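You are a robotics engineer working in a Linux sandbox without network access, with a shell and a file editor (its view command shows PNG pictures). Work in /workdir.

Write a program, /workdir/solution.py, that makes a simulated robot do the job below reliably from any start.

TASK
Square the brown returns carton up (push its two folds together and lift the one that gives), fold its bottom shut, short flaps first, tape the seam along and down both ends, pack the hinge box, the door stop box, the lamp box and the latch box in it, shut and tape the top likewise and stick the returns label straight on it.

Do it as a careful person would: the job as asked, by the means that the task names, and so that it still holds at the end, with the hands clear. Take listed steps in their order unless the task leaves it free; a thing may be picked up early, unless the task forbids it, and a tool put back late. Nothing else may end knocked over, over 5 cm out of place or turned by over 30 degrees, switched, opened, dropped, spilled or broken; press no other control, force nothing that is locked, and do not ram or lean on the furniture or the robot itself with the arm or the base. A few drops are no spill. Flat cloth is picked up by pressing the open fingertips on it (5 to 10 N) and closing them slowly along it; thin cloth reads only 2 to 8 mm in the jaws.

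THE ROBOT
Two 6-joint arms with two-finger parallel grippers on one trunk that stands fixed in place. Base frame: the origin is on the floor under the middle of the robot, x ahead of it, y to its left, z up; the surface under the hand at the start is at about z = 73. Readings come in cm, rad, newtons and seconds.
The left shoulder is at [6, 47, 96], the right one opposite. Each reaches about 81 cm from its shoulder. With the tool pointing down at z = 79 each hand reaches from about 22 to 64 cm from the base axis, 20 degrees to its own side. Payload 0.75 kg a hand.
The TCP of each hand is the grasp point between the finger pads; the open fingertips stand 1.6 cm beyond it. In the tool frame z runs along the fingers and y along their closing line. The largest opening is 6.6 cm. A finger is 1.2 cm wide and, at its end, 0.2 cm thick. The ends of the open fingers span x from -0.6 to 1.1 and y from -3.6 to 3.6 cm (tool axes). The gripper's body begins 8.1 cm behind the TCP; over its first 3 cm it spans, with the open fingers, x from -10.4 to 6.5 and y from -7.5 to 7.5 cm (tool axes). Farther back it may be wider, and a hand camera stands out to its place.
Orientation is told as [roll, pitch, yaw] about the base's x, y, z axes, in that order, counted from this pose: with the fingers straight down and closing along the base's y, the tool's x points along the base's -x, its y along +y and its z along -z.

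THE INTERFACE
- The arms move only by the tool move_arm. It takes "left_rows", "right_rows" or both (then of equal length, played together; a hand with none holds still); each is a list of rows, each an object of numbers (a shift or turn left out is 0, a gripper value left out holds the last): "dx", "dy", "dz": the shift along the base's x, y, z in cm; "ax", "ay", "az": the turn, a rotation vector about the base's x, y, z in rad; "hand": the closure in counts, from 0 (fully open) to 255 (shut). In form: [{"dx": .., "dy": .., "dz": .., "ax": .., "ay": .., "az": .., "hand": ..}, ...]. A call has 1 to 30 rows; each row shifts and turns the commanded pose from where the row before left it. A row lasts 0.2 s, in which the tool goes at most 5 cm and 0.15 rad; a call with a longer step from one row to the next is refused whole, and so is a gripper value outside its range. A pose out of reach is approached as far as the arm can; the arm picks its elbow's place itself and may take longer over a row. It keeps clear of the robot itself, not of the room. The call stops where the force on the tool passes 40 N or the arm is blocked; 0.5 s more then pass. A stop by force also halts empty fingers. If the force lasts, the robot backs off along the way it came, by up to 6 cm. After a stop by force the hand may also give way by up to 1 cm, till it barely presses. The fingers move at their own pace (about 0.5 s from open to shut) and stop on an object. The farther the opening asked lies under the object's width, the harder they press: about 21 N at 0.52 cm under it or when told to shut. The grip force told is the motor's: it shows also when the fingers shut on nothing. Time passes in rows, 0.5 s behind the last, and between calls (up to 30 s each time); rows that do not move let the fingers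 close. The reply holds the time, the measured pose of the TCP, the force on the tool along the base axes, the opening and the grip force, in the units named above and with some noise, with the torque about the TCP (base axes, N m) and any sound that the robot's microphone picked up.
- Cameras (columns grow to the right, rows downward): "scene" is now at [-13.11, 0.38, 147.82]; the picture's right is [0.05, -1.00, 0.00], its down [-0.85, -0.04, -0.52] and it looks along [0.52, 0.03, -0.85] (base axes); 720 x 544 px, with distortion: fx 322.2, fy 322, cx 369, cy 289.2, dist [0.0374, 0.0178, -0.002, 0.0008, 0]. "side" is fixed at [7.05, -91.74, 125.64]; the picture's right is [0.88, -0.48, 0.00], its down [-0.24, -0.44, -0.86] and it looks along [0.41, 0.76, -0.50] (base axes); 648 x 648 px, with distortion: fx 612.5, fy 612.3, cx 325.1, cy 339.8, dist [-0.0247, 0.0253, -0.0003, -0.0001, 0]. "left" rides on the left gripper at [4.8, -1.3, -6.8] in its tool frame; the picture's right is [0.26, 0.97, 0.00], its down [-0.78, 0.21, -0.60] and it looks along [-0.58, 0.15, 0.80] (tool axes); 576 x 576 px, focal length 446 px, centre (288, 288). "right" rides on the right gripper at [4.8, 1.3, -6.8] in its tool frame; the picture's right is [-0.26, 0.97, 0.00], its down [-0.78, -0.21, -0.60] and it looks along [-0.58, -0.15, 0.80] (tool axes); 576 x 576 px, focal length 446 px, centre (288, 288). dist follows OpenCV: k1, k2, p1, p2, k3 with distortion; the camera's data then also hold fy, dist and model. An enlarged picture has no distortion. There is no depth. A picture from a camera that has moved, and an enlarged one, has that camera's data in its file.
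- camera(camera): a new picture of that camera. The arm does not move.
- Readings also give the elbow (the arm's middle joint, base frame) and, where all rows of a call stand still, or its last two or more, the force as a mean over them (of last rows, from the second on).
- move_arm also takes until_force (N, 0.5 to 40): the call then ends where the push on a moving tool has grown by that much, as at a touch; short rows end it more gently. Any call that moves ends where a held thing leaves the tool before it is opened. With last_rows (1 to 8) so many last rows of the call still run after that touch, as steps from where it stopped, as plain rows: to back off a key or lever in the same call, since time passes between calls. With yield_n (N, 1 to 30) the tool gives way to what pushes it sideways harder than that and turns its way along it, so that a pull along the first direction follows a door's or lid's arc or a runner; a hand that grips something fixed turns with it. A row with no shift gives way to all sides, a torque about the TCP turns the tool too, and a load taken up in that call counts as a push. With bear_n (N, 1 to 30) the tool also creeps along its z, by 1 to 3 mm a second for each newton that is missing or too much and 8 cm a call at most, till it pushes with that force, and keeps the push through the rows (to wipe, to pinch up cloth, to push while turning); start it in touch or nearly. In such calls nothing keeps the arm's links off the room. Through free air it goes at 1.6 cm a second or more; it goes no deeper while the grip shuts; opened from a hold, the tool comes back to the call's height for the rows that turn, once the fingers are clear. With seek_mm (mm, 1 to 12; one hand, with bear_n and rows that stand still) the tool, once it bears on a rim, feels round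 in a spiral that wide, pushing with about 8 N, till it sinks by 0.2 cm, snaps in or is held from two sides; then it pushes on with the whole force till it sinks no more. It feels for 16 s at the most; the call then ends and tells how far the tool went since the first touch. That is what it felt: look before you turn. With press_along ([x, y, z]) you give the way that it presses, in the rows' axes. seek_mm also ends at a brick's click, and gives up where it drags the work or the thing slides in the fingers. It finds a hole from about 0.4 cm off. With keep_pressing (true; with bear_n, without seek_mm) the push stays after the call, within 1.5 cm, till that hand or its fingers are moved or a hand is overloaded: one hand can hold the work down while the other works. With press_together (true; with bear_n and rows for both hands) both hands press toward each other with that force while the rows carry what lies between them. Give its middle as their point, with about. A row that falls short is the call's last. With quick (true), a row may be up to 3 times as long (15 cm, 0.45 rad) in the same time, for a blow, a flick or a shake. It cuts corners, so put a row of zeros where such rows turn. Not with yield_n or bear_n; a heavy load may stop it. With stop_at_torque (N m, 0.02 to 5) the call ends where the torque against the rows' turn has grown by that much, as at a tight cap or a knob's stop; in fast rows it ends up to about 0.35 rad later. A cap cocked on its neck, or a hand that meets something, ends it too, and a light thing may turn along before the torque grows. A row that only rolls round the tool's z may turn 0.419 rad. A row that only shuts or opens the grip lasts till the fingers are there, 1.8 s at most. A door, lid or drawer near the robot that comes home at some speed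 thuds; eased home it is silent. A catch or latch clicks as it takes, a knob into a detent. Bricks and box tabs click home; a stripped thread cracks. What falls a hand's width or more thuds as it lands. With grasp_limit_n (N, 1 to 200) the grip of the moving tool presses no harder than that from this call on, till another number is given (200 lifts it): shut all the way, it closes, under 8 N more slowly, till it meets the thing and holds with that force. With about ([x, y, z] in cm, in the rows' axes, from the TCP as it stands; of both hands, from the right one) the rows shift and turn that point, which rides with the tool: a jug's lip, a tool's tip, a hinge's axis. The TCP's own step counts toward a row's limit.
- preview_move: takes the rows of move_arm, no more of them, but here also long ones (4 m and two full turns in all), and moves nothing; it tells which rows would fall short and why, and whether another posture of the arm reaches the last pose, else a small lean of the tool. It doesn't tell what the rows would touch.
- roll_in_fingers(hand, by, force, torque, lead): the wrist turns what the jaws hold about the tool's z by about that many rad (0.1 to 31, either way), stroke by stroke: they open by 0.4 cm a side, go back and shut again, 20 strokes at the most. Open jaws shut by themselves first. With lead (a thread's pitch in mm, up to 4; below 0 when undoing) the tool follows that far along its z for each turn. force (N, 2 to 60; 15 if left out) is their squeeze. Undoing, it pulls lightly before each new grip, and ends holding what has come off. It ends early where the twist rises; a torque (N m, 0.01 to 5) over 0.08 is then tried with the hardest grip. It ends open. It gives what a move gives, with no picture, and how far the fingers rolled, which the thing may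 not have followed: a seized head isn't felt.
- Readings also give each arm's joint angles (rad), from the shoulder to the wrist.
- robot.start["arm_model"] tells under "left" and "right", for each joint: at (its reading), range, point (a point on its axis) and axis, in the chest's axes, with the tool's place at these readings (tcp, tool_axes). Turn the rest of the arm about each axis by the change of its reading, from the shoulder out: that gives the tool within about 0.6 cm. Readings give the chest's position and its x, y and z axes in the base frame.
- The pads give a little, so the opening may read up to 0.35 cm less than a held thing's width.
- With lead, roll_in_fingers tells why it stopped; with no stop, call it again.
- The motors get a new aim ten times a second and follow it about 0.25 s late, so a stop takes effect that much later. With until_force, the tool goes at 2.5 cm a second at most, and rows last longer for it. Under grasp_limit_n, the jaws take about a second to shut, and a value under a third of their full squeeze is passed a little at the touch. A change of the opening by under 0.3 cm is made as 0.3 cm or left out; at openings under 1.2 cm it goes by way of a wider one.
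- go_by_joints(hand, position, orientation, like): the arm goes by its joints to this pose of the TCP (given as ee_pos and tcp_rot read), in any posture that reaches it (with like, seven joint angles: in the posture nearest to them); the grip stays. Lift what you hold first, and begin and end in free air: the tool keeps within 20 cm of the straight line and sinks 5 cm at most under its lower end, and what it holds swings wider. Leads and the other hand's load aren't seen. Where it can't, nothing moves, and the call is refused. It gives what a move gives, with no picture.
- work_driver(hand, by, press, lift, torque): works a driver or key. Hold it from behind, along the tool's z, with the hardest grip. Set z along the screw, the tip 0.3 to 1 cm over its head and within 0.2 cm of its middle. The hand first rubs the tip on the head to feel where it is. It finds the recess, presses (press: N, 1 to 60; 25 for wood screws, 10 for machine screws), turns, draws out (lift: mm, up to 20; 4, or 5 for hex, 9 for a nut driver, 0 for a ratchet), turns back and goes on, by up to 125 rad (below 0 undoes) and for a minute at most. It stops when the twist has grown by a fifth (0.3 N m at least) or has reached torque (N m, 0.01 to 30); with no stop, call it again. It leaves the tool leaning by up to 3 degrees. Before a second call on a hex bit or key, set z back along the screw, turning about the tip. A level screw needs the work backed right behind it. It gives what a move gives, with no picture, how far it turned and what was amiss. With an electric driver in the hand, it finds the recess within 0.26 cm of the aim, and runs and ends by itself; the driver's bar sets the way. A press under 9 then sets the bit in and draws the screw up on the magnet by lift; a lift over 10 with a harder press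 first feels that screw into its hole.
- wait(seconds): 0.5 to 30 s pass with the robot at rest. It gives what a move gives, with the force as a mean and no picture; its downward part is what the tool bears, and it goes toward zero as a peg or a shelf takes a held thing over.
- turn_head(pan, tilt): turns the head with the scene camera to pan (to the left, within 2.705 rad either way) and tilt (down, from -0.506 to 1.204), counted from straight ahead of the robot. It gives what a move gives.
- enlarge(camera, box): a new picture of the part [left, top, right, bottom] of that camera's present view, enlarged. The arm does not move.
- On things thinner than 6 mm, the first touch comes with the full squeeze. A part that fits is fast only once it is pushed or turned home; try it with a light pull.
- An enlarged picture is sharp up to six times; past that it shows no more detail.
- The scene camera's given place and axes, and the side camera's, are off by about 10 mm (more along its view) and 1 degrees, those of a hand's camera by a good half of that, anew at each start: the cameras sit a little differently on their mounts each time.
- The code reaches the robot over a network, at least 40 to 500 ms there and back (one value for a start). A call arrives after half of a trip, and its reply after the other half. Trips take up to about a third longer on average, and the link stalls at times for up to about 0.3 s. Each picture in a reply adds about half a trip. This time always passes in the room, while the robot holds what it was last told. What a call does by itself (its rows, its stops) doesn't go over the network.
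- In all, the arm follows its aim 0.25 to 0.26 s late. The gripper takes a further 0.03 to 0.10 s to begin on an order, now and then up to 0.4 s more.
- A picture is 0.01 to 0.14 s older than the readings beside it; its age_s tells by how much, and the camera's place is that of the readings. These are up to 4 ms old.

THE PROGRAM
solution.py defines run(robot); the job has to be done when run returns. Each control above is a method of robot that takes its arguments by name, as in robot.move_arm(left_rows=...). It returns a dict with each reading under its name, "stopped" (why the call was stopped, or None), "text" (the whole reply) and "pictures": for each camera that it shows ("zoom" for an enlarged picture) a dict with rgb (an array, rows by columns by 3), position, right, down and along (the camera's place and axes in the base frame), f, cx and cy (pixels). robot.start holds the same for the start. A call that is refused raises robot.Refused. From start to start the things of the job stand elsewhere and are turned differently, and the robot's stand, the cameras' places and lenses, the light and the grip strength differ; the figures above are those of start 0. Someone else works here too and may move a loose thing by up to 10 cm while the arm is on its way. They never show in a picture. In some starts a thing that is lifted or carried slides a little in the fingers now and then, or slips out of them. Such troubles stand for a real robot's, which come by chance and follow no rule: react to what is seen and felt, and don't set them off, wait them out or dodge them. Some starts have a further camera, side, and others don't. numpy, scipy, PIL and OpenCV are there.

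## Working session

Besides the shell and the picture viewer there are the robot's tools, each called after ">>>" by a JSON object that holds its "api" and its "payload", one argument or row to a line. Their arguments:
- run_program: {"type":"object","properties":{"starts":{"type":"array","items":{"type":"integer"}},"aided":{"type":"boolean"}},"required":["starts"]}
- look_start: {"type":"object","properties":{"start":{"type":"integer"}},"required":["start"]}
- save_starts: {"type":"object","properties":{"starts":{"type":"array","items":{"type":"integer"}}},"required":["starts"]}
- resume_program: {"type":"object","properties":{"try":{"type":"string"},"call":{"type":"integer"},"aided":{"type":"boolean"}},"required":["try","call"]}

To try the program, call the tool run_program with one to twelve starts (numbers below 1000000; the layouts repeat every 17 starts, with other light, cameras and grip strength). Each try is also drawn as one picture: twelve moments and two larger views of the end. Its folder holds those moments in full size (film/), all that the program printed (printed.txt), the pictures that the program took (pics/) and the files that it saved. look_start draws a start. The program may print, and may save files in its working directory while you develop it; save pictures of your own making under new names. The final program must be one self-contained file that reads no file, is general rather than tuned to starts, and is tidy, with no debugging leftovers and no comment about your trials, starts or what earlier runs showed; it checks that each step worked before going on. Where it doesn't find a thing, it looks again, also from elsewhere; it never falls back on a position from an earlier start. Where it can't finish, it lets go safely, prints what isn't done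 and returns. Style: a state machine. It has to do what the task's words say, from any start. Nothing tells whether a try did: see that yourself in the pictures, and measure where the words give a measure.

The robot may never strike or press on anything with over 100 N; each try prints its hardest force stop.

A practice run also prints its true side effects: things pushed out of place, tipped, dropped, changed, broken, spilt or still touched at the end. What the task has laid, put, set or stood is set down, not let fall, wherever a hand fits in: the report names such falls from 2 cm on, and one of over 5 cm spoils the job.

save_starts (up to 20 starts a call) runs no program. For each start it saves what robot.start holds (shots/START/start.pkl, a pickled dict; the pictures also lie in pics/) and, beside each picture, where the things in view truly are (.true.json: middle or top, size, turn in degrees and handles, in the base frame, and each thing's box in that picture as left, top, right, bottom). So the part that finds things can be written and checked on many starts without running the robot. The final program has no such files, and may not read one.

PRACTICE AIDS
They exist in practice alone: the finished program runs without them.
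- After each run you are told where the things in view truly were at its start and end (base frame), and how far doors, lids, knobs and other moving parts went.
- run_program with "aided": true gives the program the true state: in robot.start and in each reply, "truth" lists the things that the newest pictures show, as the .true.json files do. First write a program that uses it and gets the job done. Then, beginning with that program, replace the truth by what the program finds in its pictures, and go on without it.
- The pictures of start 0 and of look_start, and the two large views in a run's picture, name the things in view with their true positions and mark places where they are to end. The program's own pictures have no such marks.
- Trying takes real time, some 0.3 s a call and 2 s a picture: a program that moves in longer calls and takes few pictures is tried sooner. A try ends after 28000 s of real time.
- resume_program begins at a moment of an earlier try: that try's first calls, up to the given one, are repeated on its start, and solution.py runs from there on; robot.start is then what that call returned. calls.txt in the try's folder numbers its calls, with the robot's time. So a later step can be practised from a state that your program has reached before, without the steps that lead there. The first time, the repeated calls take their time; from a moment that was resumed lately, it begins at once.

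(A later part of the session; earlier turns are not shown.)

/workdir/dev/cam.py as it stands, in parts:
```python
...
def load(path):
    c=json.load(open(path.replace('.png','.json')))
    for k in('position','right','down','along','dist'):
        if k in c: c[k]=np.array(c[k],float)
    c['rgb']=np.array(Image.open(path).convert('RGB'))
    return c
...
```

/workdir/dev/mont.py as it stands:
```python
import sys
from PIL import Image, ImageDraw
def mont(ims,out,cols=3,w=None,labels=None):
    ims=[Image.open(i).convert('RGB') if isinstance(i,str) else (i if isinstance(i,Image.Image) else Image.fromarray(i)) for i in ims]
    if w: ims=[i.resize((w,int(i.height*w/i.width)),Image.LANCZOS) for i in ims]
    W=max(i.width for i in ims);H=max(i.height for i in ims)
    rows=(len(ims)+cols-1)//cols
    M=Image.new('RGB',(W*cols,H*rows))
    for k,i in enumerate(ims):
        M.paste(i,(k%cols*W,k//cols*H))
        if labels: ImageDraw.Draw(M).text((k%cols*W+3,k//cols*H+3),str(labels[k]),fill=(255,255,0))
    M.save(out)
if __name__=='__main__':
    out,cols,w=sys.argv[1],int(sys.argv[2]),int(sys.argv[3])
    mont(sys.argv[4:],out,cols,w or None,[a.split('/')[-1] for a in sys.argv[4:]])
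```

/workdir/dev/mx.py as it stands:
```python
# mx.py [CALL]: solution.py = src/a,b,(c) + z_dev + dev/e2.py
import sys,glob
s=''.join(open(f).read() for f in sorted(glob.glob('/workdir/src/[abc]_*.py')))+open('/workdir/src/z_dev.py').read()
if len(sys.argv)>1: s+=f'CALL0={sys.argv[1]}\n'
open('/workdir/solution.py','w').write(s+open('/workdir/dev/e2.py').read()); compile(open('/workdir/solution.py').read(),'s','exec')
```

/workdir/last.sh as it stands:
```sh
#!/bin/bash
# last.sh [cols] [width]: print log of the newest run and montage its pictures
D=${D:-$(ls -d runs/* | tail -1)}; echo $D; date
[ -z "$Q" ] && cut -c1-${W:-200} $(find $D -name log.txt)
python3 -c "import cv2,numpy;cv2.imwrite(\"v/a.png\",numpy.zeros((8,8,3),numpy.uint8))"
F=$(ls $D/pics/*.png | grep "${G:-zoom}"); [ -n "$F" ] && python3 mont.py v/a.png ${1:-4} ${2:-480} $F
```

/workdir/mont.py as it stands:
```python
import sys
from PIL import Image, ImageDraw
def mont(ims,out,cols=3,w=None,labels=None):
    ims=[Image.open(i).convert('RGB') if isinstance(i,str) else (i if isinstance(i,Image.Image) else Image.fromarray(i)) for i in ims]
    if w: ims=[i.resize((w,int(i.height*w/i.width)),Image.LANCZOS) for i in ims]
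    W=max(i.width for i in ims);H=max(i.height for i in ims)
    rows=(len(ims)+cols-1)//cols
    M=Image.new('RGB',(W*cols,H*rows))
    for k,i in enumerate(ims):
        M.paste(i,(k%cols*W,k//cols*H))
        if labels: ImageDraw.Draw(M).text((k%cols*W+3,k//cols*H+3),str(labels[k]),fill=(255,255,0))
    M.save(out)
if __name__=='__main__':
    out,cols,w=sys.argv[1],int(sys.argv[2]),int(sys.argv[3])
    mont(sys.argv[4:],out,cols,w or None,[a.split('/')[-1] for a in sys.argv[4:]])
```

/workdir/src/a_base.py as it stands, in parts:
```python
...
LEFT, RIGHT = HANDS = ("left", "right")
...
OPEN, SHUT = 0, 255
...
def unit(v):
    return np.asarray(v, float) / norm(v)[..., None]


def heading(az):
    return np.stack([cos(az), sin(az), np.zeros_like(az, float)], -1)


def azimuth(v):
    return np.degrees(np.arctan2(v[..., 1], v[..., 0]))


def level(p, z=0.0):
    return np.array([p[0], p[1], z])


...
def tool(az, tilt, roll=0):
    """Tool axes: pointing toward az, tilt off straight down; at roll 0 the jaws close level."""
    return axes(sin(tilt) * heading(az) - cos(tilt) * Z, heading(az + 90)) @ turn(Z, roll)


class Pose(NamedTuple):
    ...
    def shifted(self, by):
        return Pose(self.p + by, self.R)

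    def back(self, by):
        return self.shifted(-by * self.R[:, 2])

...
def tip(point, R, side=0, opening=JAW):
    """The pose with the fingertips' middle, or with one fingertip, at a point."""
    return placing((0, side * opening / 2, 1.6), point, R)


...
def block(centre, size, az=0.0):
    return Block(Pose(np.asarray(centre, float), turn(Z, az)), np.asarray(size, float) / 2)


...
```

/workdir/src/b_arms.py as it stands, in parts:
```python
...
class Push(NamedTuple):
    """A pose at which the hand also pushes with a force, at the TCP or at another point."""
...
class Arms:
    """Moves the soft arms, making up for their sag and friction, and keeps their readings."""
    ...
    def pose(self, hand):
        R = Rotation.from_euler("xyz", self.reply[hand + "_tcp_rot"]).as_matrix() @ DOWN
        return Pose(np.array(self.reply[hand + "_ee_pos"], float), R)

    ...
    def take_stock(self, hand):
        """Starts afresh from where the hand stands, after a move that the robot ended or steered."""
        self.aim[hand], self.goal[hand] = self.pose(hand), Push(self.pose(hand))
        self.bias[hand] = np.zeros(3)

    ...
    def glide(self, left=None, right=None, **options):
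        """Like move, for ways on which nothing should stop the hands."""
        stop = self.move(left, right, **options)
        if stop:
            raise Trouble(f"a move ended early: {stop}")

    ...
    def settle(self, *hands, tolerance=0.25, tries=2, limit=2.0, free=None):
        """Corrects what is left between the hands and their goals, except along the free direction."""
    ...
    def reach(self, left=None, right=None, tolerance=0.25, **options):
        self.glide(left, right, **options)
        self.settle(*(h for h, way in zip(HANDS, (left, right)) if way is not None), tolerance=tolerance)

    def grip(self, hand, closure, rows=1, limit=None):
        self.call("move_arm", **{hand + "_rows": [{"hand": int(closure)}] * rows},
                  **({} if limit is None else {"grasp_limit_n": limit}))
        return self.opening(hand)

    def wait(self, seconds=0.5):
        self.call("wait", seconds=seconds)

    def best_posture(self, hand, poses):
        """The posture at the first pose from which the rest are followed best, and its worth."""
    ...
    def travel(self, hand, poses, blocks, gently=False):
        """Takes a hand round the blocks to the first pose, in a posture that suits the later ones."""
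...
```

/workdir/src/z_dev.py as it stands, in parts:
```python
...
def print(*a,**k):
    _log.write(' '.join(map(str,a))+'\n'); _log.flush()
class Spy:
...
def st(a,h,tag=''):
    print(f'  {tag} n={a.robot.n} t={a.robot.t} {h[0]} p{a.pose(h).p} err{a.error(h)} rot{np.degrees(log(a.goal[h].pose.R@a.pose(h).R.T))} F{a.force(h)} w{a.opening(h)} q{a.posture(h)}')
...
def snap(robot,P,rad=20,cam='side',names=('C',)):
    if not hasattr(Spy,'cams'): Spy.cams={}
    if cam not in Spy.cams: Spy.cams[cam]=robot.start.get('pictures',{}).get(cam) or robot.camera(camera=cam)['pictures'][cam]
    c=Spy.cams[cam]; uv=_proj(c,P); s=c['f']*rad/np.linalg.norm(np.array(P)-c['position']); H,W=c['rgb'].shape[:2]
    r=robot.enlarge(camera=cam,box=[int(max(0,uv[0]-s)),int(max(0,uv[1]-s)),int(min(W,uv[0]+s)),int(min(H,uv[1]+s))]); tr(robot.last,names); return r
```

```bash
cd /workdir && for r in 050 051 055 056 057 059 064; do echo "##### $r"; f=$(ls runs/${r}_*/solution.py | head -1); awk '/^def run\(/{p=1} p' $f | cut -c1-330; done
```

```text
##### 050
def run(robot):
    b=Bot(robot); b.snap(); h='right'
    G=Rz(np.radians(11)); o=np.array([34.5,-60.5,75.9])
    p,R=gun_tool(o+G@ROLLER,G,55,(4.8,0,-0.4)); R=R@Rz(np.pi); z=R[:,2]
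    q0=q6(b.r,h); print(q0,ik(h,p-12*z,R),ik(h,p,R))
    b.by(h,[0,-15,6])
    gop(b,h,[(p-14*z,R),(p,R),(p+25*Z,R)])
    b.reach(right=(p-4*z,R)); b.snap(cam='right'); b.move(right=(b.cmd[h][0]+4*z,None),v=1.5,still=2,tag='at'); b.snap(o+8*X,20)
    b.grip(h,255,3)
    def st():
        r=b.snap(b.pose(h)[0],20); g=gunpose(r); p,R=b.pose(h)
        if g: print('    gun',g,'in tool',R.T@(g[1]-p),R.T@(g[0]-p))
    b.by(h,[0,0,3],v=0.5,still=1,tag='lift'); st()
    b.by(h,[0,0,4],v=0.5,still=1,tag='lift'); st()
    b.by(h,[0,0,5],v=0.5,still=1,tag='lift'); st()
    b.by(h,[0,0,16],v=1.5,tag='lift'); st(); b.snap(cam='right'); print(q6(b.r,h))
##### 051
def run(robot):
    b=Bot(robot); t=Taper(b); h='right'
    q0=q6(b.r,h); q1=[q for q in ik(h,*t.g.tool(t.P(22,0,-3),gun_R(-t.e,70))) if q[4]>0][0]
    qm=q0.copy(); qm[5]=q1[5]
    b.move(right=jpath(h,q0,qm,.25)+jpath(h,qm,q1,.2),v=2,w=.13)
    t.off=[np.zeros(3),np.zeros(3)]
    t.go(16,-5,70,n=1); t.g.cal(t.look('near')); t.go(14.5,-5,70,n=2); t.g.cal(t.look('near'))
    t.go(13.3,-5,70,(2,0),n=1,free=(0,1,1)); t.look('touch')
    t.go(13.3,0,70,(2,0),n=1,free=(0,1,1)); t.look('up')
    t.go(13,1.2,70,(1,0)); t.go(12,1.3,72,(1,2),n=1,free=(0,1,0)); t.look('corner')
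    t.go(8,1.2,75,(1,5),n=1,free=(1,1,0)); t.go(4,1.2,75,(1,5),n=1,free=(1,1,0)); t.look('top',4,14)
    b.by('left',[0,0,8]); b.by('left',[0,35,3])
    for s,th in((-1,85),(-6,95),(-11,105)): t.go(s,1.2,th,(1,5),n=1,free=(1,1,0))
    t.look('top',-6,14,'scene')
    t.go(-14,1.5,110,n=1); t.go(-17,-1,115); t.go(-17,-4.5,115,n=2); t.g.cal(t.look('far',-12,12,'scene'))
    for th in(115,125,135,143):
        t.go(-14.5,-4.5,th,n=1); t.go(-13.3,-4.5,th,(-2,0),n=1,free=(0,1,1)); t.look('wall2',-12,12,'scene')
##### 055
def run(robot):
    b=Bot(robot); t=Taper(b); h='right'
    b.by('left',[0,0,-1.5],v=.5)
    t.go(-14,-2,153,n=2); t.g.cal(t.look('beside',-10,12))
    for s in(-13.6,-13.2,-12.8,-12.4,-12):
        t.go(s,-2,153,v=.3); t.look('press',-10,12)
    for z in(-3.5,-5):
        t.go(-12,z,153); t.look('w2',-10,12)
    t.go(-15.5,-5,145); t.go(-15,0,135); t.go(-14,6,120); t.go(-5,14,100,v=2);  t.go(15,12,80,v=2); b.by('left',[0,0,8]); b.by('left',[0,25,3]); t.look('away',-8,14,'scene')
##### 056
def run(robot):
    b=Bot(robot); h='right'; g=Gun(b); r=b.snap(); g.cal(r)
    G=Rz(np.radians(11)); o=np.array([34.5,-60.5,75.9]); c=o+G@ROLLER
    b.cmd[h]=b.pose(h); q0=q6(b.r,h); q1=[q for q in ik(h,*g.tool(c+22*Z,G)) if q[4]>0][0]; qm=q1.copy(); qm[5]=q0[5]
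    b.move(right=jpath(h,q0,qm,.2)+jpath(h,qm,q1,.25),v=2,w=.13)

    off=np.zeros(3)
    for z in(10,4,2):
        r=b.snap(o+8*X,20); g.cal(r); print(gunpose(r))
        p,R=g.tool(c+z*Z,G); p1,R1=b.pose(h); pc,Rc=b.cmd[h]
        b.move(right=(pc+p-p1,R@R1.T@Rc),v=1.5,tag='down')
    for i in range(4):
        b.by(h,[0,0,-.7],v=.4,tag='set'); r=b.snap(o+8*X,20); print(gunpose(r))
    b.grip(h,0,4); r=b.snap(o+8*X,20); print(gunpose(r))
    b.by(h,-12*b.cmd[h][1][:,2]); b.by(h,[0,0,12]); r=b.snap(o+8*X,20); print(gunpose(r))
    r=robot.camera(camera='scene'); L,A,R_,B,th,e,m=stand(r); c=(L+R_)/2+85.4*Z
    b.grip('left',0)
    R0={'left':-165,'right':-180}
    for h in R0:
        jgo(b,h,endpose(h,c+14*Z,e,R0[h],-22,18))
    b.move(**{h:endpose(h,c,e,R0[h],-22,16) for h in R0})
    b.reach(**{h:endpose(h,c,e,R0[h],-22,13.5) for h in R0}); b.snap(c,24); b.snap(c,24,'scene')
##### 057
def run(robot):
    b=Bot(robot)
    r=robot.camera(camera='scene'); L,A,R_,B,th,e,m=stand(r); c=(L+R_)/2+85.4*Z
    R0={'left':-160,'right':-180}; h='left'
    print(q6(b.r,h),q6(b.r,'right'))
    b.by(h,-8*e+10*Z)
    P=endpose(h,c+10*Z,e,R0[h],-10,21); print(ik(h,*P)); b.go(h,*P,q=[q for q in ik(h,*P) if q[4]<0][0]); print(q6(b.r,h))
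    b.move(**{h:endpose(h,c,e,R0[h],-22,16) for h in R0})
    b.reach(**{h:endpose(h,c,e,R0[h],-22,12.8) for h in R0}); b.snap(c,24)
    off={h:b.cmd[h][0]-endpose(h,c,e,R0[h],-22,12.8)[0] for h in R0}
    def at(h,z,a,F=7):
        r=R0[h]+a; p,R=give(h,endpose(h,c+(z-85.4)*Z,e,r,22*cs(r)),F*(e if h=='left' else -e)); return p+off[h],R
    def look():
        r=b.snap(c,24); tr(r,['C']); print('   gap',(b.pose('right')[0]-b.pose('left')[0])@e)
    b.move(**{h:at(h,85.4,0) for h in R0},v=.4,still=2); look()
    b.move(**{h:at(h,91,0) for h in R0},v=1); look()
    for a0,z in((0,91),(45,91),(90,90),(135,87)):
        b.move(**{h:[at(h,z,a0+a) for a in(15,30,45)] for h in R0},v=1,w=.09); look()
    b.move(**{h:at(h,81,180) for h in R0},v=1); look()
    b.move(**{h:at(h,79.3,180) for h in R0},v=.5); look()
    b.move(**{h:endpose(h,c-6*Z,e,R0[h]+180,22,17) for h in R0},v=1); look(); b.snap(c,24,'scene')
##### 059
def run(robot):
    b=Bot(robot); h='right'
    b.by('left',[0,25,0])
    def C(): 
        T=tru(robot.camera(camera='side')); return np.array(T['C']['centre']),T['C']['yaw']
    sg=1
    for R,c,F in((tool(0,0,0),0,8),(tool(0,0,0),255,8),(tool(0,22,0),0,8),(tool(0,22,180-170),255,4),(tool(30,30,90),255,8),(tool(0,0,0),0,16)):
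        c0,y0=C(); P=c0+8.5*hd(y0); P[2]=74.1
        b.grip(h,c); b.verbose=False
        b.reach(right=tip(P+2*Z,R)); b.by(h,[0,0,-4],v=.5,until_force=5); b.verbose=True
        s1(b.r,h,'touch')
        b.by(h,[0,0,-(F-4)/8],still=2,tag='press'); p0=b.pose(h)[0]
        b.by(h,[4*sg,0,0],v=.6,still=1,tag='drag'); c1,y1=C(); print('   hand',b.pose(h)[0]-p0,'carton',c1-c0,y1-y0)
        b.verbose=False; b.by(h,[0,0,5]); sg=-sg
##### 064
def run(robot):
  try:
    robot=Spy(robot); a=Arms(robot); a.wait(); robot.camera(camera='scene'); c,e,m=stand(robot.T)
    for h in HANDS: a.take_stock(h)
    things=[block((36.4,18.5,76),(20,15,6.5),-95),block((54.5,15.7,76.7),(12,12,7.6)),block((43.5,-57,76),(30,12,6),10)]
    box=lambda:[block(c+82.4*Z,(24.4,17.4,18.8),azimuth(e))]
    a.glide(**{h:a.pose(h).back(3).shifted(3*Z) for h in HANDS})
    def ends(gap,ang,rise=0):
        out={}
        for h,s in((LEFT,1),(RIGHT,-1)):
            P=c+87*Z-3*m-s*(12.2+gap)*e
            out[h]=tip(P,tool(azimuth(s*e),86)).turned(e,-ang,c+8.7*m+BENCH*Z).shifted(rise*Z)
        return out
    for h in HANDS:
        a.travel(h,[ends(3,0)[h]]+[ends(0,0)[h].turned(e,-x,ends(0,0)[h].p) for x in(0,30,60,90)],things+box()); st(a,h,'travel')
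    for h in HANDS: a.grip(h,100)
    a.reach(**ends(.8,0))
    for h in HANDS: st(a,h,'near')
    mid=lambda:(a.pose(LEFT).p+a.pose(RIGHT).p)/2
    a.carry_between(mid(),[np.zeros(6)]*8,7)
    a.carry_between(mid(),[np.r_[0,0,.7,0,0,0]]*6,7); snap(robot,c+85*Z,26)
    for h in HANDS: st(a,h,'up')
    a.carry_between(mid(),[np.r_[6/18*m,-np.radians(5)*e]]*18,7); snap(robot,c+85*Z,26)
    for h in HANDS: st(a,h,'rolled')
    z=mid()[2]-(BENCH+8.7+3); print('down',z)
    a.carry_between(mid(),[np.r_[0,0,-(z+1)/10,0,0,0]]*10,7); snap(robot,c+85*Z,26)
    for h in HANDS: st(a,h,'down')
    a.glide(**{h:a.pose(h).back(4) for h in HANDS}); snap(robot,c+85*Z,26)
    for h in HANDS: st(a,h,'off')
    for k,v in robot.last.items():
        if k[0]=='C': print(k,{x:y for x,y in v.items() if x in('centre','top','pivot','axis')})
  except Exception: print(traceback.format_exc())
```

View /workdir/start0/pics/000_scene.png

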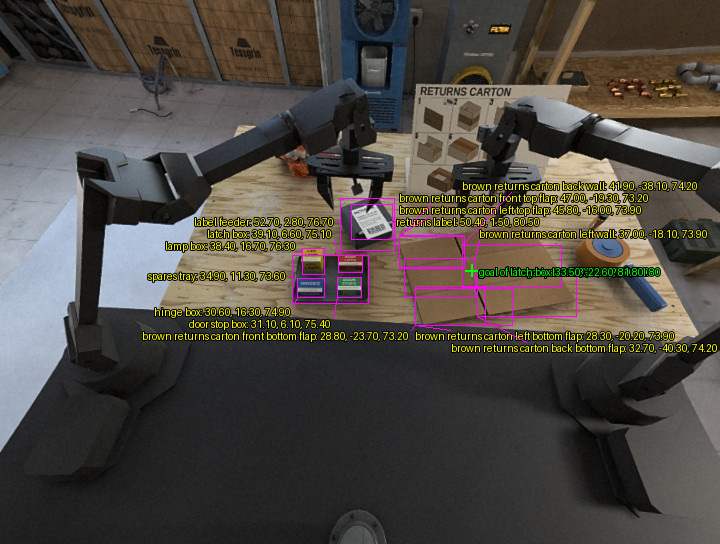

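```bash
cd /workdir && python3 - <<'E'
import json,glob
for t in json.load(open(glob.glob('shots/14/pics/*scene.true.json')[0])) if 0 else []: pass
f=glob.glob('shots/14/pics/*scene*true*')[0]
T=json.load(open(f))
T=T if isinstance(T,list) else T.get('things',T)
for t in T: print(json.dumps(t)[:420])
E
sed -n '320,328p' runs/057_start14/calls.txt | cut -c1-150; sed -n '450,475p' runs/067_start14/calls.txt | cut -c1-100; ls runs/067_start14 runs/067_start14/pics | head -50
```

```text
{"name": "brown returns carton", "centre": [42.0, -11.8, 73.2], "size": [24.0, 10.1, 0.4], "yaw": -90.0, "tilt": 0, "foot_top_z": [73.0, 73.3]}
{"name": "hinge box", "centre": [32.9, 24.1, 74.9], "size": [6.4, 4.0, 3.0], "yaw": -95.0, "tilt": 0, "foot_top_z": [73.4, 76.4], "box": [248, 305, 284, 331]}
{"name": "brown returns carton inside", "top": [37.5, -11.8, 81.8], "size": [22.8, 15.8], "yaw": -90.0}
{"name": "door stop box", "centre": [31.9, 13.9, 75.4], "size": [6.0, 4.0, 4.0], "yaw": -95.0, "tilt": 0, "foot_top_z": [73.4, 77.4], "box": [294, 309, 327, 338]}
{"name": "lamp box", "centre": [40.7, 23.3, 76.3], "size": [5.0, 4.4, 5.8], "yaw": -95.0, "tilt": 0, "foot_top_z": [73.4, 79.2], "box": [261, 270, 291, 302]}
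{"name": "latch box", "centre": [39.9, 13.1, 75.1], "size": [6.6, 3.6, 3.4], "yaw": -95.0, "tilt": 0, "foot_top_z": [73.4, 76.8], "box": [303, 283, 336, 307]}
{"name": "returns label", "centre": [51.9, 15.7, 80.5], "size": [7.6, 11.4, 0.0], "yaw": -90.0, "tilt": 0, "foot_top_z": [80.4, 80.6], "box": [295, 223, 333, 260]}
{"name": "brown returns carton left bottom flap", "centre": [33.0, -8.3, 73.9], "handles": [[29.5, -11.0, 74.0]], "moves": "turns", "axis": [0.0, -1.0, 0.03], "pivot": [37.3, -8.3, 73.9], "now": 0.0, "shut_open": [90.0, 0.0], "box": [373, 312, 449, 350]}
{"name": "brown returns carton front bottom flap", "centre": [32.6, -11.8, 73.2], "handles": [[29.1, -7.9, 73.2]], "moves": "turns", "axis": [0.0, 1.0, 0.0], "pivot": [36.9, -11.8, 73.2], "now": 0.0, "shut_open": [90.0, 0.0], "box": [373, 320, 481, 357]}
{"name": "brown returns carton left wall", "centre": [42.0, -8.3, 73.9], "moves": "turns", "axis": [-1.0, 0.0, 0.0], "pivot": [42.0, -16.8, 74.0], "now": 2.0, "shut_open": [90.0, 0.0], "box": [374, 280, 448, 317]}
{"name": "brown returns carton back bottom flap", "centre": [32.6, -28.8, 74.2], "handles": [[29.1, -32.7, 74.2]], "moves": "turns", "axis": [0.0, -1.0, 0.0], "pivot": [36.9, -28.8, 74.2], "now": 0.0, "shut_open": [90.0, 0.0], "box": [450, 317, 565, 361]}
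{"name": "brown returns carton back wall", "centre": [42.0, -28.8, 74.2], "moves": "turns", "axis": [-1.0, 0.0, 0.0], "pivot": [42.0, -40.8, 74.0], "now": 178.0, "shut_open": [90.0, 0.0], "box": [445, 282, 557, 327]}
{"name": "brown returns carton left top flap", "centre": [51.0, -8.3, 73.9], "handles": [[54.5, -8.3, 73.9]], "moves": "turns", "axis": [0.0, 1.0, -0.03], "pivot": [46.7, -8.3, 73.9], "now": 0.0, "shut_open": [90.0, 0.0], "box": [378, 254, 445, 284]}
{"name": "brown returns carton front top flap", "centre": [51.4, -11.8, 73.2], "handles": [[54.9, -11.8, 73.2]], "moves": "turns", "axis": [0.0, -1.0, 0.0], "pivot": [47.1, -11.8, 73.2], "now": 0.0, "shut_open": [90.0, 0.0], "box": [444, 258, 447, 283]}
{"name": "brown returns carton right bottom flap", "centre": [33.0, -32.3, 73.5], "handles": [[29.5, -29.6, 73.4]], "moves": "turns", "axis": [0.0, 1.0, -0.03], "pivot": [37.3, -32.3, 73.5], "now": -0.0, "shut_open": [90.0, 0.0]}
{"name": "spares tray", "centre": [36.4, 18.5, 73.6], "size": [20.0, 15.0, 1.2], "yaw": -95.0, "tilt": 0, "foot_top_z": [73.0, 74.2], "box": [242, 282, 343, 345]}
320 344.5 s go_by_joints
321 346.9 s move_arm
322 347.8 s move_arm
323 350.0 s move_arm
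324 350.8 s move_arm
325 351.5 s move_arm
326 351.6 s camera
327 351.7 s enlarge
328 353.7 s move_arm
450 521.8 s move_arm
451 524.1 s move_arm
452 529.5 s move_arm
453 530.3 s move_arm
454 534.8 s move_arm
455 536.0 s move_arm
456 537.1 s move_arm
457 539.9 s move_arm
458 540.0 s enlarge
459 540.0 s camera
460 541.0 s move_arm
461 542.2 s go_by_joints
462 543.8 s go_by_joints
463 545.1 s move_arm
464 546.2 s move_arm
runs/067_start14:
calls.txt
film
film.png
log.txt
pics
printed.txt
solution.py

runs/067_start14/pics:
440_scene.json
440_scene.png
457_scene.json
457_scene.png
458_zoom.json
458_zoom.png
459_scene.json
459_scene.png
474_zoom.json
474_zoom.png
475_right.json
475_right.png
490_zoom.json
490_zoom.png
491_scene.json
491_scene.png
504_zoom.json
504_zoom.png
505_right.json
505_right.png
518_zoom.json
518_zoom.png
519_scene.json
519_scene.png
531_zoom.json
531_zoom.png
532_right.json
532_right.png
```

```bash
cd /workdir && cp dev/e2.py dev/e2_pack.py && cat > dev/e2.py <<'E'
def stand(T):
    C=np.array(T['C']['centre']); e=heading(T['C']['yaw'])
    for k in('C front bottom flap','C back bottom flap'):
        if k in T: a=level(T[k]['axis']); e=unit(a)*np.sign(a@e)
    up=T['C inside']['top'][2]>C[2]; m=np.cross(Z,e)*(1 if up else -1); c=level(C)+8.67*m
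    if e[1]>0: e=-e
    return c,e,np.cross(Z,e)
def run(robot):
  try:
    robot=Spy(robot); a=Arms(robot); a.wait(); robot.camera(camera='scene'); T=robot.T; c,e,m=stand(T); print(c,e)
    for h in HANDS: a.take_stock(h)
    things=[block((36.4,18.5,76),(20,15,6.5),-95),block((54.5,15.7,76.7),(12,12,7.6)),block((43.5,-57,76),(30,12,6),10),block(c+82.4*Z,(24.4,17.4,18.8),azimuth(e))]
    a.glide(**{h:a.pose(h).back(3).shifted(3*Z) for h in HANDS})
    a.travel(RIGHT,Pose(np.array([38,-40,105.]),tool(90,15)),things)
    L=np.array([51.9,15.7,80.5]); E=L-5.7*X; top=91.9
    best=None
    for roll in(90,-90):
        g=tip(E+1.5*X,tool(0,58,roll)); f=tip(c-4.2*e-4.4*m+(top+1.2)*Z,tool(azimuth(e),58,roll))
        way=[g.shifted(-4*X+2*Z),g,g.shifted(18*Z-4*X),f.shifted(6*Z),f]; q,w=a.best_posture(LEFT,way); print(roll,q,w)
        if best is None or w>best[0]: best=w,way
    way=best[1]; N=('label',)
    a.grip(LEFT,140); a.travel(LEFT,way,things); a.settle(LEFT); snap(robot,L,12,'scene',N); robot.camera(camera='left')
    a.reach(left=way[1]); st(a,LEFT); robot.camera(camera='left'); a.grip(LEFT,SHUT); st(a,LEFT); print(a.reply['left_grasp_force']); snap(robot,L,12,'scene',N)
    g=way[1]
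    a.glide(left=g.shifted(2*Z),step=.5); st(a,LEFT); snap(robot,L,12,'scene',N)
    a.glide(left=g.shifted(6*Z),step=.5); st(a,LEFT); snap(robot,L+3*Z,12,'scene',N)
    a.glide(left=g.shifted(12*Z),step=.5); st(a,LEFT); snap(robot,L+9*Z,12,'scene',N); snap(robot,L+9*Z,12,'side',N)
    a.glide(left=[way[2],way[3]]); a.settle(LEFT); st(a,LEFT); snap(robot,c+95*Z,14,'side',N); snap(robot,c+95*Z,14,'scene',N); robot.camera(camera='left')
    print(robot.T['returns label'])
    a.reach(left=way[4],step=.7); st(a,LEFT); snap(robot,c+92*Z,14,'side',N)
    a.grip(RIGHT,SHUT); P=lambda s,t,z:tip(c+s*e+t*m+(top+z)*Z,tool(azimuth(-e),12))
    a.travel(RIGHT,[P(3.5,-4.4,6),P(3.5,-4.4,0)],things); a.reach(right=P(3.5,-4.4,2)); a.glide(right=Push(P(3.5,-4.4,0),-7*Z),step=.5); st(a,RIGHT); snap(robot,c+92*Z,14,'side',N)
    a.grip(LEFT,190); snap(robot,c+92*Z,14,'side',N)
    a.glide(left=way[4].shifted(-5*e+.5*Z),step=.5); st(a,LEFT); snap(robot,c+92*Z,14,'side',N)
    a.glide(left=way[4].shifted(-12*e+8*Z)); 
    a.glide(right=Push(P(-5,-4.4,0),-5*Z),step=1); snap(robot,c+92*Z,14,'side',N)
    a.glide(right=P(-5,-4.4,12)); snap(robot,c+92*Z,14,'side',N); snap(robot,c+92*Z,14,'scene',('label','C'))
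    print(robot.T['returns label'])
  except Exception: print(traceback.format_exc())
E
python3 dev/mx.py 325
```

```text
(no output)
```

>>> {"api": "resume_program", "payload": {
  "try": "057_start14",
  "call": 325,
  "aided": true
}}

```text
start 14: the program ran to its end; ended at 400 s after 49 calls; force stops 0; side effects: none; picture: runs/068_start14/film.png
truly, at the start (base frame, cm): brown returns carton middle [42.0, -11.8, 73.2], turned -90.0 degrees; hinge box middle [32.9, 24.1, 74.9], turned -95.0 degrees; brown returns carton inside top [37.5, -11.8, 81.8], turned -90.0 degrees; door stop box middle [31.9, 13.9, 75.4], turned -95.0 degrees; lamp box middle [40.7, 23.3, 76.3], turned -95.0 degrees; latch box middle [39.9, 13.1, 75.1], turned -95.0 degrees; returns label middle [51.9, 15.7, 80.5], turned -90.0 degrees; brown returns carton left bottom flap middle [33.0, -8.3, 73.9], turned to 0.0 degrees (shut 90.0, open 0.0); brown returns carton front bottom flap middle [32.6, -11.8, 73.2], turned to 0.0 degrees (shut 90.0, open 0.0); brown returns carton left wall middle [42.0, -8.3, 73.9], turned to 2.0 degrees (shut 90.0, open 0.0); brown returns carton back bottom flap middle [32.6, -28.8, 74.2], turned to 0.0 degrees (shut 90.0, open 0.0); brown returns carton back wall middle [42.0, -28.8, 74.2], turned to 178.0 degrees (shut 90.0, open 0.0); brown returns carton left top flap middle [51.0, -8.3, 73.9], turned to 0.0 degrees (shut 90.0, open 0.0); brown returns carton front top flap middle [51.4, -11.8, 73.2], turned to 0.0 degrees (shut 90.0, open 0.0); brown returns carton right bottom flap middle [33.0, -32.3, 73.5], turned to -0.0 degrees (shut 90.0, open 0.0); spares tray middle [36.4, 18.5, 73.6], turned -95.0 degrees
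truly, at the end (base frame, cm): brown returns carton middle [26.7, -21.6, 86.6], turned -67.0 degrees; hinge box middle [32.9, 24.1, 74.9], turned -95.0 degrees; brown returns carton inside top [34.7, -18.2, 91.1], turned -67.0 degrees; door stop box middle [31.9, 13.9, 75.4], turned -95.0 degrees; lamp box middle [40.7, 23.3, 76.3], turned -95.0 degrees; latch box middle [39.9, 13.1, 75.1], turned -95.0 degrees; returns label middle [30.5, -20.5, 91.9], turned -158.0 degrees; brown returns carton left bottom flap middle [31.7, -10.8, 91.3], turned to 89.9 degrees (shut 90.0, open 0.0); brown returns carton front bottom flap middle [30.7, -19.9, 91.7], turned to 90.2 degrees (shut 90.0, open 0.0); brown returns carton right bottom flap middle [37.7, -25.4, 91.3], turned to 89.9 degrees (shut 90.0, open 0.0); brown returns carton back bottom flap middle [38.7, -16.3, 91.7], turned to 90.2 degrees (shut 90.0, open 0.0); brown returns carton left wall middle [30.0, -6.9, 86.6], turned to 90.6 degrees (shut 90.0, open 0.0); brown returns carton right wall middle [39.4, -29.4, 86.6], turned to 90.6 degrees (shut 90.0, open 0.0); brown returns carton back wall middle [42.7, -14.7, 86.6], turned to 89.4 degrees (shut 90.0, open 0.0); brown returns carton left top flap middle [30.0, -6.8, 77.7], turned to -1.0 degrees (shut 90.0, open 0.0); brown returns carton front top flap middle [26.7, -21.6, 77.3], turned to 0.3 degrees (shut 90.0, open 0.0)
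truly, parts that move: brown returns carton left bottom flap turns from 90 (shut) to 0 (open) degrees: 0 at the start, 0 to 90 on the way, 89.9 at the end; brown returns carton front bottom flap turns from 90 (shut) to 0 (open) degrees: 0 at the start, 0 to 90.2 on the way, 90.2 at the end; brown returns carton left wall turns from 90 (shut) to 0 (open) degrees: 2 at the start, 2 to 90.7 on the way, 90.6 at the end; brown returns carton back bottom flap turns from 90 (shut) to 0 (open) degrees: 0 at the start, 0 to 90.2 on the way, 90.2 at the end; brown returns carton back wall turns from 90 (shut) to 0 (open) degrees: 178 at the start, 89.3 to 178 on the way, 89.4 at the end; brown returns carton left top flap turns from 90 (shut) to 0 (open) degrees: 0 at the start, -1 to 0 on the way, -1 at the end; brown returns carton front top flap turns from 90 (shut) to 0 (open) degrees: 0 at the start, 0 to 1.4 on the way, 0.3 at the end; brown returns carton right bottom flap turns from 90 (shut) to 0 (open) degrees: -0 at the start, -0 to 90 on the way, 89.9 at the end
```

```bash
cd /workdir && G='zoom\|left' ./last.sh 6 330
```

```text
runs/068_start14
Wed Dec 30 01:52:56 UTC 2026
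[ 37.4 -25.5   0. ] [ 0.4 -0.9  0. ]
90 [ 1.   0.5  2.  -1.7  0.8  0.9] 0.19365284146701547
-90 [ 1.   0.5  2.   1.5 -0.8  0.9] -0.05721810986814299
   T label feeder:[54.5, 15.7, 76.7] y-90.0 t0 z[73.0, 80.5]  returns label:[51.9, 15.7, 80.5] y-90.0 t0 z[80.4, 80.6] 
   n=339 t=365.3 l p[46.3 15.6 81.5] err[ 0.   0.1 -0.1] rot[0.  0.2 0. ] F[-4.6  4.3  2.9] w3.0 q[ 0.9  0.6  1.9 -1.8  0.8  0.9]
   n=341 t=366.3 l p[46.5 15.5 81.8] err[-0.2  0.2 -0.5] rot[ 0.3  0.6 -0.2] F[-7.   4.6  7.2] w0.52 q[ 0.9  0.6  1.9 -1.8  0.8  0.9]
33.4
   T label feeder:[54.5, 15.7, 76.7] y-90.0 t0 z[73.0, 80.5]  returns label:[51.9, 15.7, 80.5] y-90.0 t0 z[80.5, 80.6] 
   n=343 t=367.8 l p[46.7 15.8 83.6] err[-0.4 -0.1 -0.3] rot[ 0.4  0.4 -0.3] F[ 4.3 -5.2 -5.2] w0.0 q[ 0.9  0.6  1.9 -1.7  0.8  0.8]
   T label feeder:[54.5, 15.7, 76.7] y-90.0 t0 z[73.0, 80.5]  returns label:[51.9, 16.0, 81.6] y-90.0 t1 z[80.5, 82.7] 
   n=345 t=370.0 l p[46.5 16.2 87.3] err[-0.1 -0.5  0.1] rot[-0.3 -0.2 -0.5] F[ 0.3 -1.6 -4. ] w0.0 q[ 0.9  0.5  1.9 -1.6  0.7  0.6]
   T label feeder:[54.5, 15.7, 76.7] y-90.0 t0 z[73.0, 80.5]  returns label:[51.2, 16.2, 83.5] y-91.0 t32 z[80.5, 86.4] 
   n=347 t=373.1 l p[46.5 16.1 93.3] err[-0.2 -0.4  0. ] rot[-0.2 -0.  -0.5] F[ 0.3  0.5 -3.9] w0.0 q[ 0.9  0.3  1.9 -1.4  0.8  0.4]
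   T label feeder:[54.5, 15.7, 76.7] y-90.0 t0 z[73.0, 80.5]  returns label:[50.5, 16.0, 88.6] y-91.0 t46 z[84.7, 92.6] 
   T label feeder:[54.5, 15.7, 76.7] y-90.0 t0 z[73.0, 80.5]  returns label:[50.5, 16.0, 88.6] y-91.0 t46 z[84.7, 92.6] 
   n=352 t=379.5 l p[ 31.1 -22.3  99.9] err[-0.   0.1  0. ] rot[-0.1 -0.3  0.1] F[-5.8 14.8 -2.2] w0.0 q[ 1.2  0.9  0.7 -0.1  0.6 -1.4]
   T returns label:[32.8, -27.1, 96.8] y-158.0 t43 z[93.1, 100.4] 
   T returns label:[32.8, -27.1, 96.8] y-158.0 t43 z[93.1, 100.5] 
{'name': 'returns label', 'centre': [32.8, -27.1, 96.8], 'size': [7.6, 11.4, 0.0], 'yaw': -158.0, 'tilt': 43, 'foot_top_z': [93.1, 100.5]}
   n=358 t=383.6 l p[ 31.1 -22.2  93.3] err[-0.   0.   0.6] rot[-0.1 -0.2 -0.3] F[  4.6 -10.6   1.1] w0.0 q[ 1.2  0.9  0.9 -0.2  0.4 -1.3]
   T returns label:[33.3, -28.1, 92.8] y-157.0 t0 z[91.9, 93.8] 
   n=363 t=388.5 r p[ 34.7 -30.8  93.6] err[ 0.2 -0.1 -0.2] rot[-0.2  0.  -0.2] F[ 0.2 -0.2 15.9] w0.0 q[ 0.4 -0.   2.   0.2  1.1 -1.7]
   T returns label:[33.4, -28.0, 92.8] y-157.0 t0 z[91.9, 93.8] 
   T returns label:[33.4, -27.7, 92.5] y-157.0 t0 z[91.9, 93.1] 
   n=367 t=393.3 l p[ 29.1 -17.5  94.9] err[-0.  -0.1 -0.4] rot[0.5 0.2 0.2] F[  4.6 -11.3  -3. ] w1.69 q[ 1.2  0.7  1.2 -0.4  0.2 -1.2]
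   T returns label:[33.4, -27.6, 91.9] y-157.0 t0 z[91.9, 92.0] 
   T returns label:[30.6, -20.5, 91.9] y-158.0 t0 z[91.9, 92.0] 
   T returns label:[30.5, -20.5, 91.9] y-158.0 t0 z[91.9, 92.0] 
   T Bb:90 Bw:89 C:[26.7, -21.6, 86.6] y-67.0 t90 z[81.6, 91.7]  Fb:90 Ft:0 Lb:90 Lt:-1 Lw:91 Rb:90 Rw:91 returns label:[30.5, -20.5, 91.9] y-158.0 t0 z[91.9, 92.0] 
{'name': 'returns label', 'centre': [30.5, -20.5, 91.9], 'size': [7.6, 11.4, 0.0], 'yaw': -158.0, 'tilt': 0, 'foot_top_z': [91.9, 92.0]}
```

View /workdir/v/a.png

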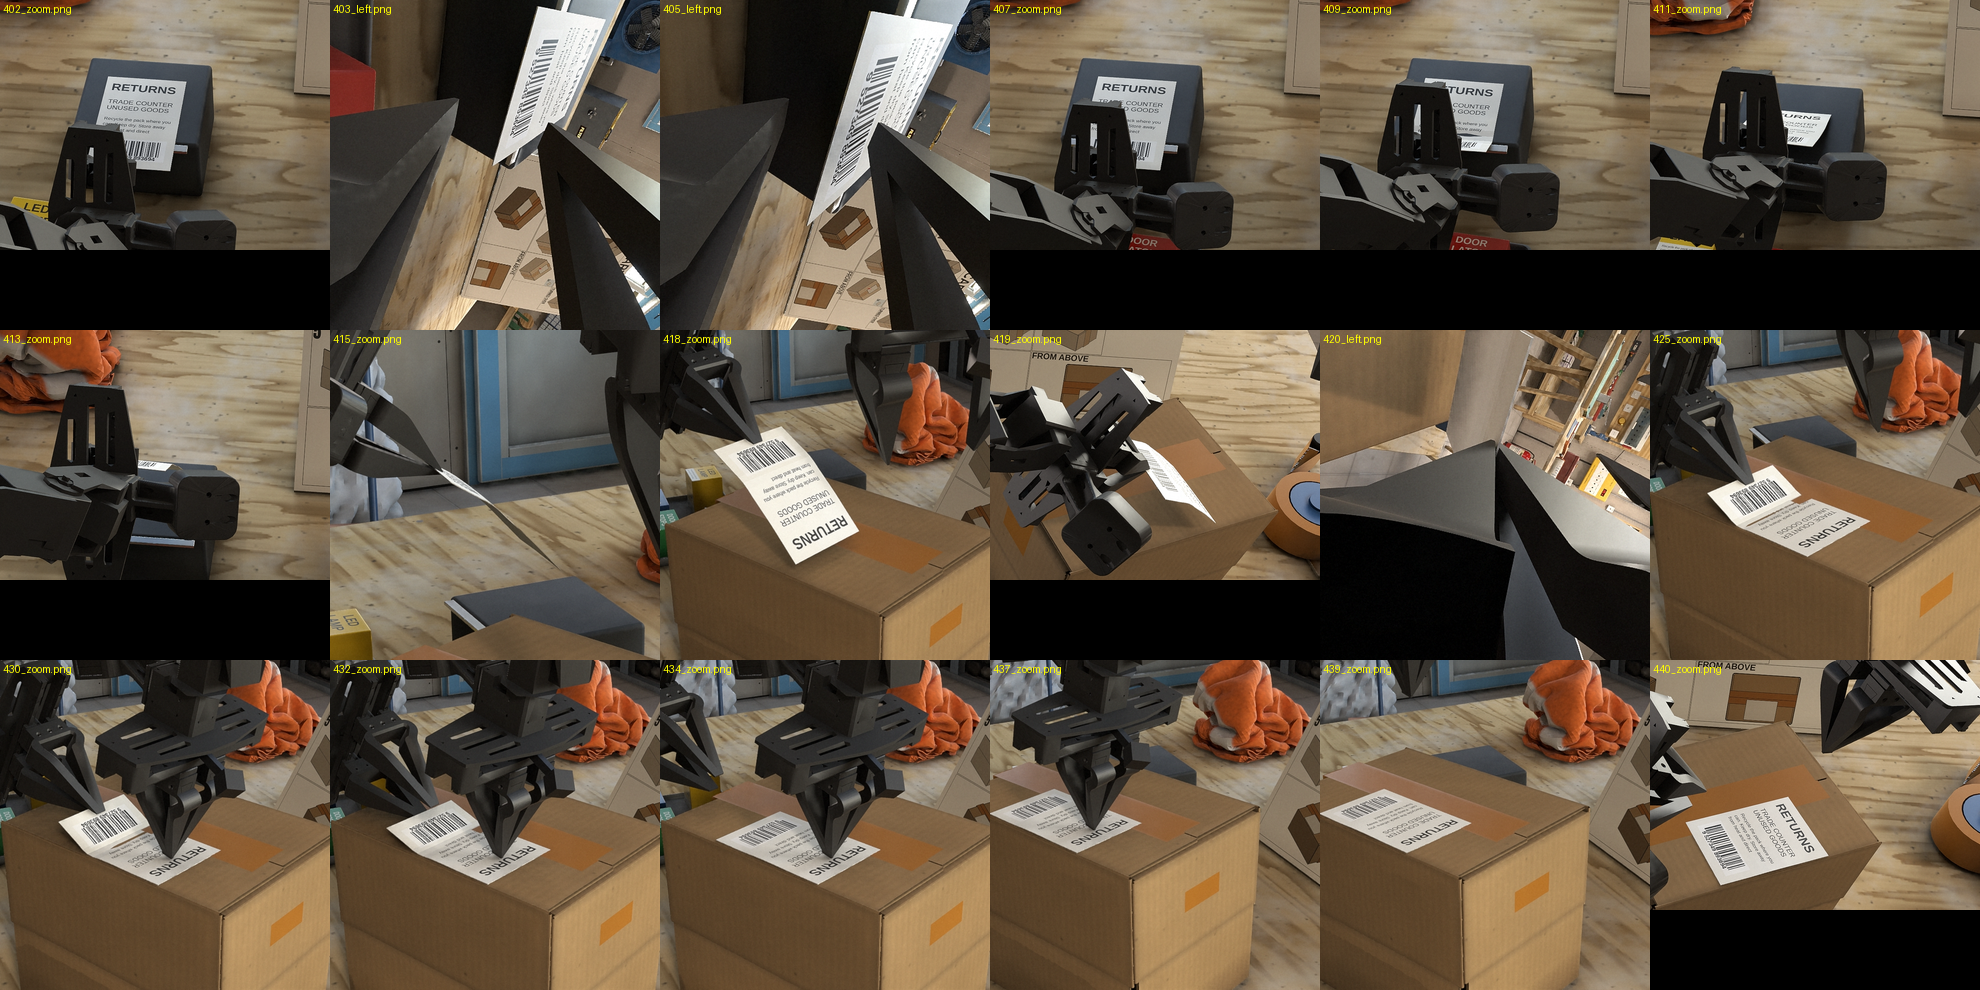

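```bash
cd /workdir
cat dev/lay.py; python3 - <<'E'
import json,glob,numpy as np
for s in range(17):
    T={}
    for f in glob.glob(f'shots/{s}/pics/*true.json'):
        for t in json.load(open(f)): T[t['name']]=t
    g=lambda n:(f"({T[n]['centre'][0]:.0f},{T[n]['centre'][1]:.0f}) {T[n]['yaw']:.0f}" if n in T else '-')
    print(s,'C',g('brown returns carton'),'| tray',g('spares tray'),'| label',g('returns label'),'| gun',g('blue tape gun'),'|',' '.join(g(n+' box') for n in('hinge','door stop','lamp','latch')),len(glob.glob(f'shots/{s}/pics/*side.png')))
E
python3 mont.py v/a.png 6 330 $(for s in $(seq 0 16); do ls shots/$s/pics/*scene.png; done)
```

```text
import json,glob,numpy as np,cv2
from cam import *
from mont import mont
def truth(s):
    T={}
    for f in glob.glob(f'/workdir/shots/{s}/pics/*.true.json'):
        for t in json.load(open(f))['things']: T[t['name'].replace('brown returns carton','C')]=t
    return T
if __name__=='__main__':
    ims=[]
    for s in range(17):
        c=load(glob.glob(f'/workdir/shots/{s}/pics/*scene.png')[0]); T=truth(s)
        im=ortho(c,12,82,-90,50,73,3.4).copy()
        px=lambda p:(int((50-p[1])*3.4),int((82-p[0])*3.4))
        for r,sh in((62,47),(60,-47)): cv2.circle(im,px((6,sh)),int(r*3.4),(0,255,255),1)
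        cv2.drawMarker(im,px((38,-15)),(255,0,0),cv2.MARKER_CROSS,8)
        ims.append(im); C=T.get('C',dict(yaw=0,centre=[0,0])); a=np.radians(C['yaw']); e=np.array([np.cos(a),np.sin(a)]); L=np.array(C['centre'][:2])-12*e
        print(s,'L',L.round(0),'R',(L+41*e).round(0),'yaw',C['yaw'],'dL %.0f'%np.hypot(*(L-[6,47])),'tray',T.get('spares tray',{}).get('centre'),T.get('spares tray',{}).get('yaw'),'lab',T.get('returns label',{}).get('centre'),T.get('returns label',{}).get('yaw'))
    mont(ims,'/workdir/v/a.png',4,476,[str(i) for i in range(17)])Traceback (most recent call last):
  File "<stdin>", line 5, in <module>
TypeError: string indices must be integers, not 'str'
```

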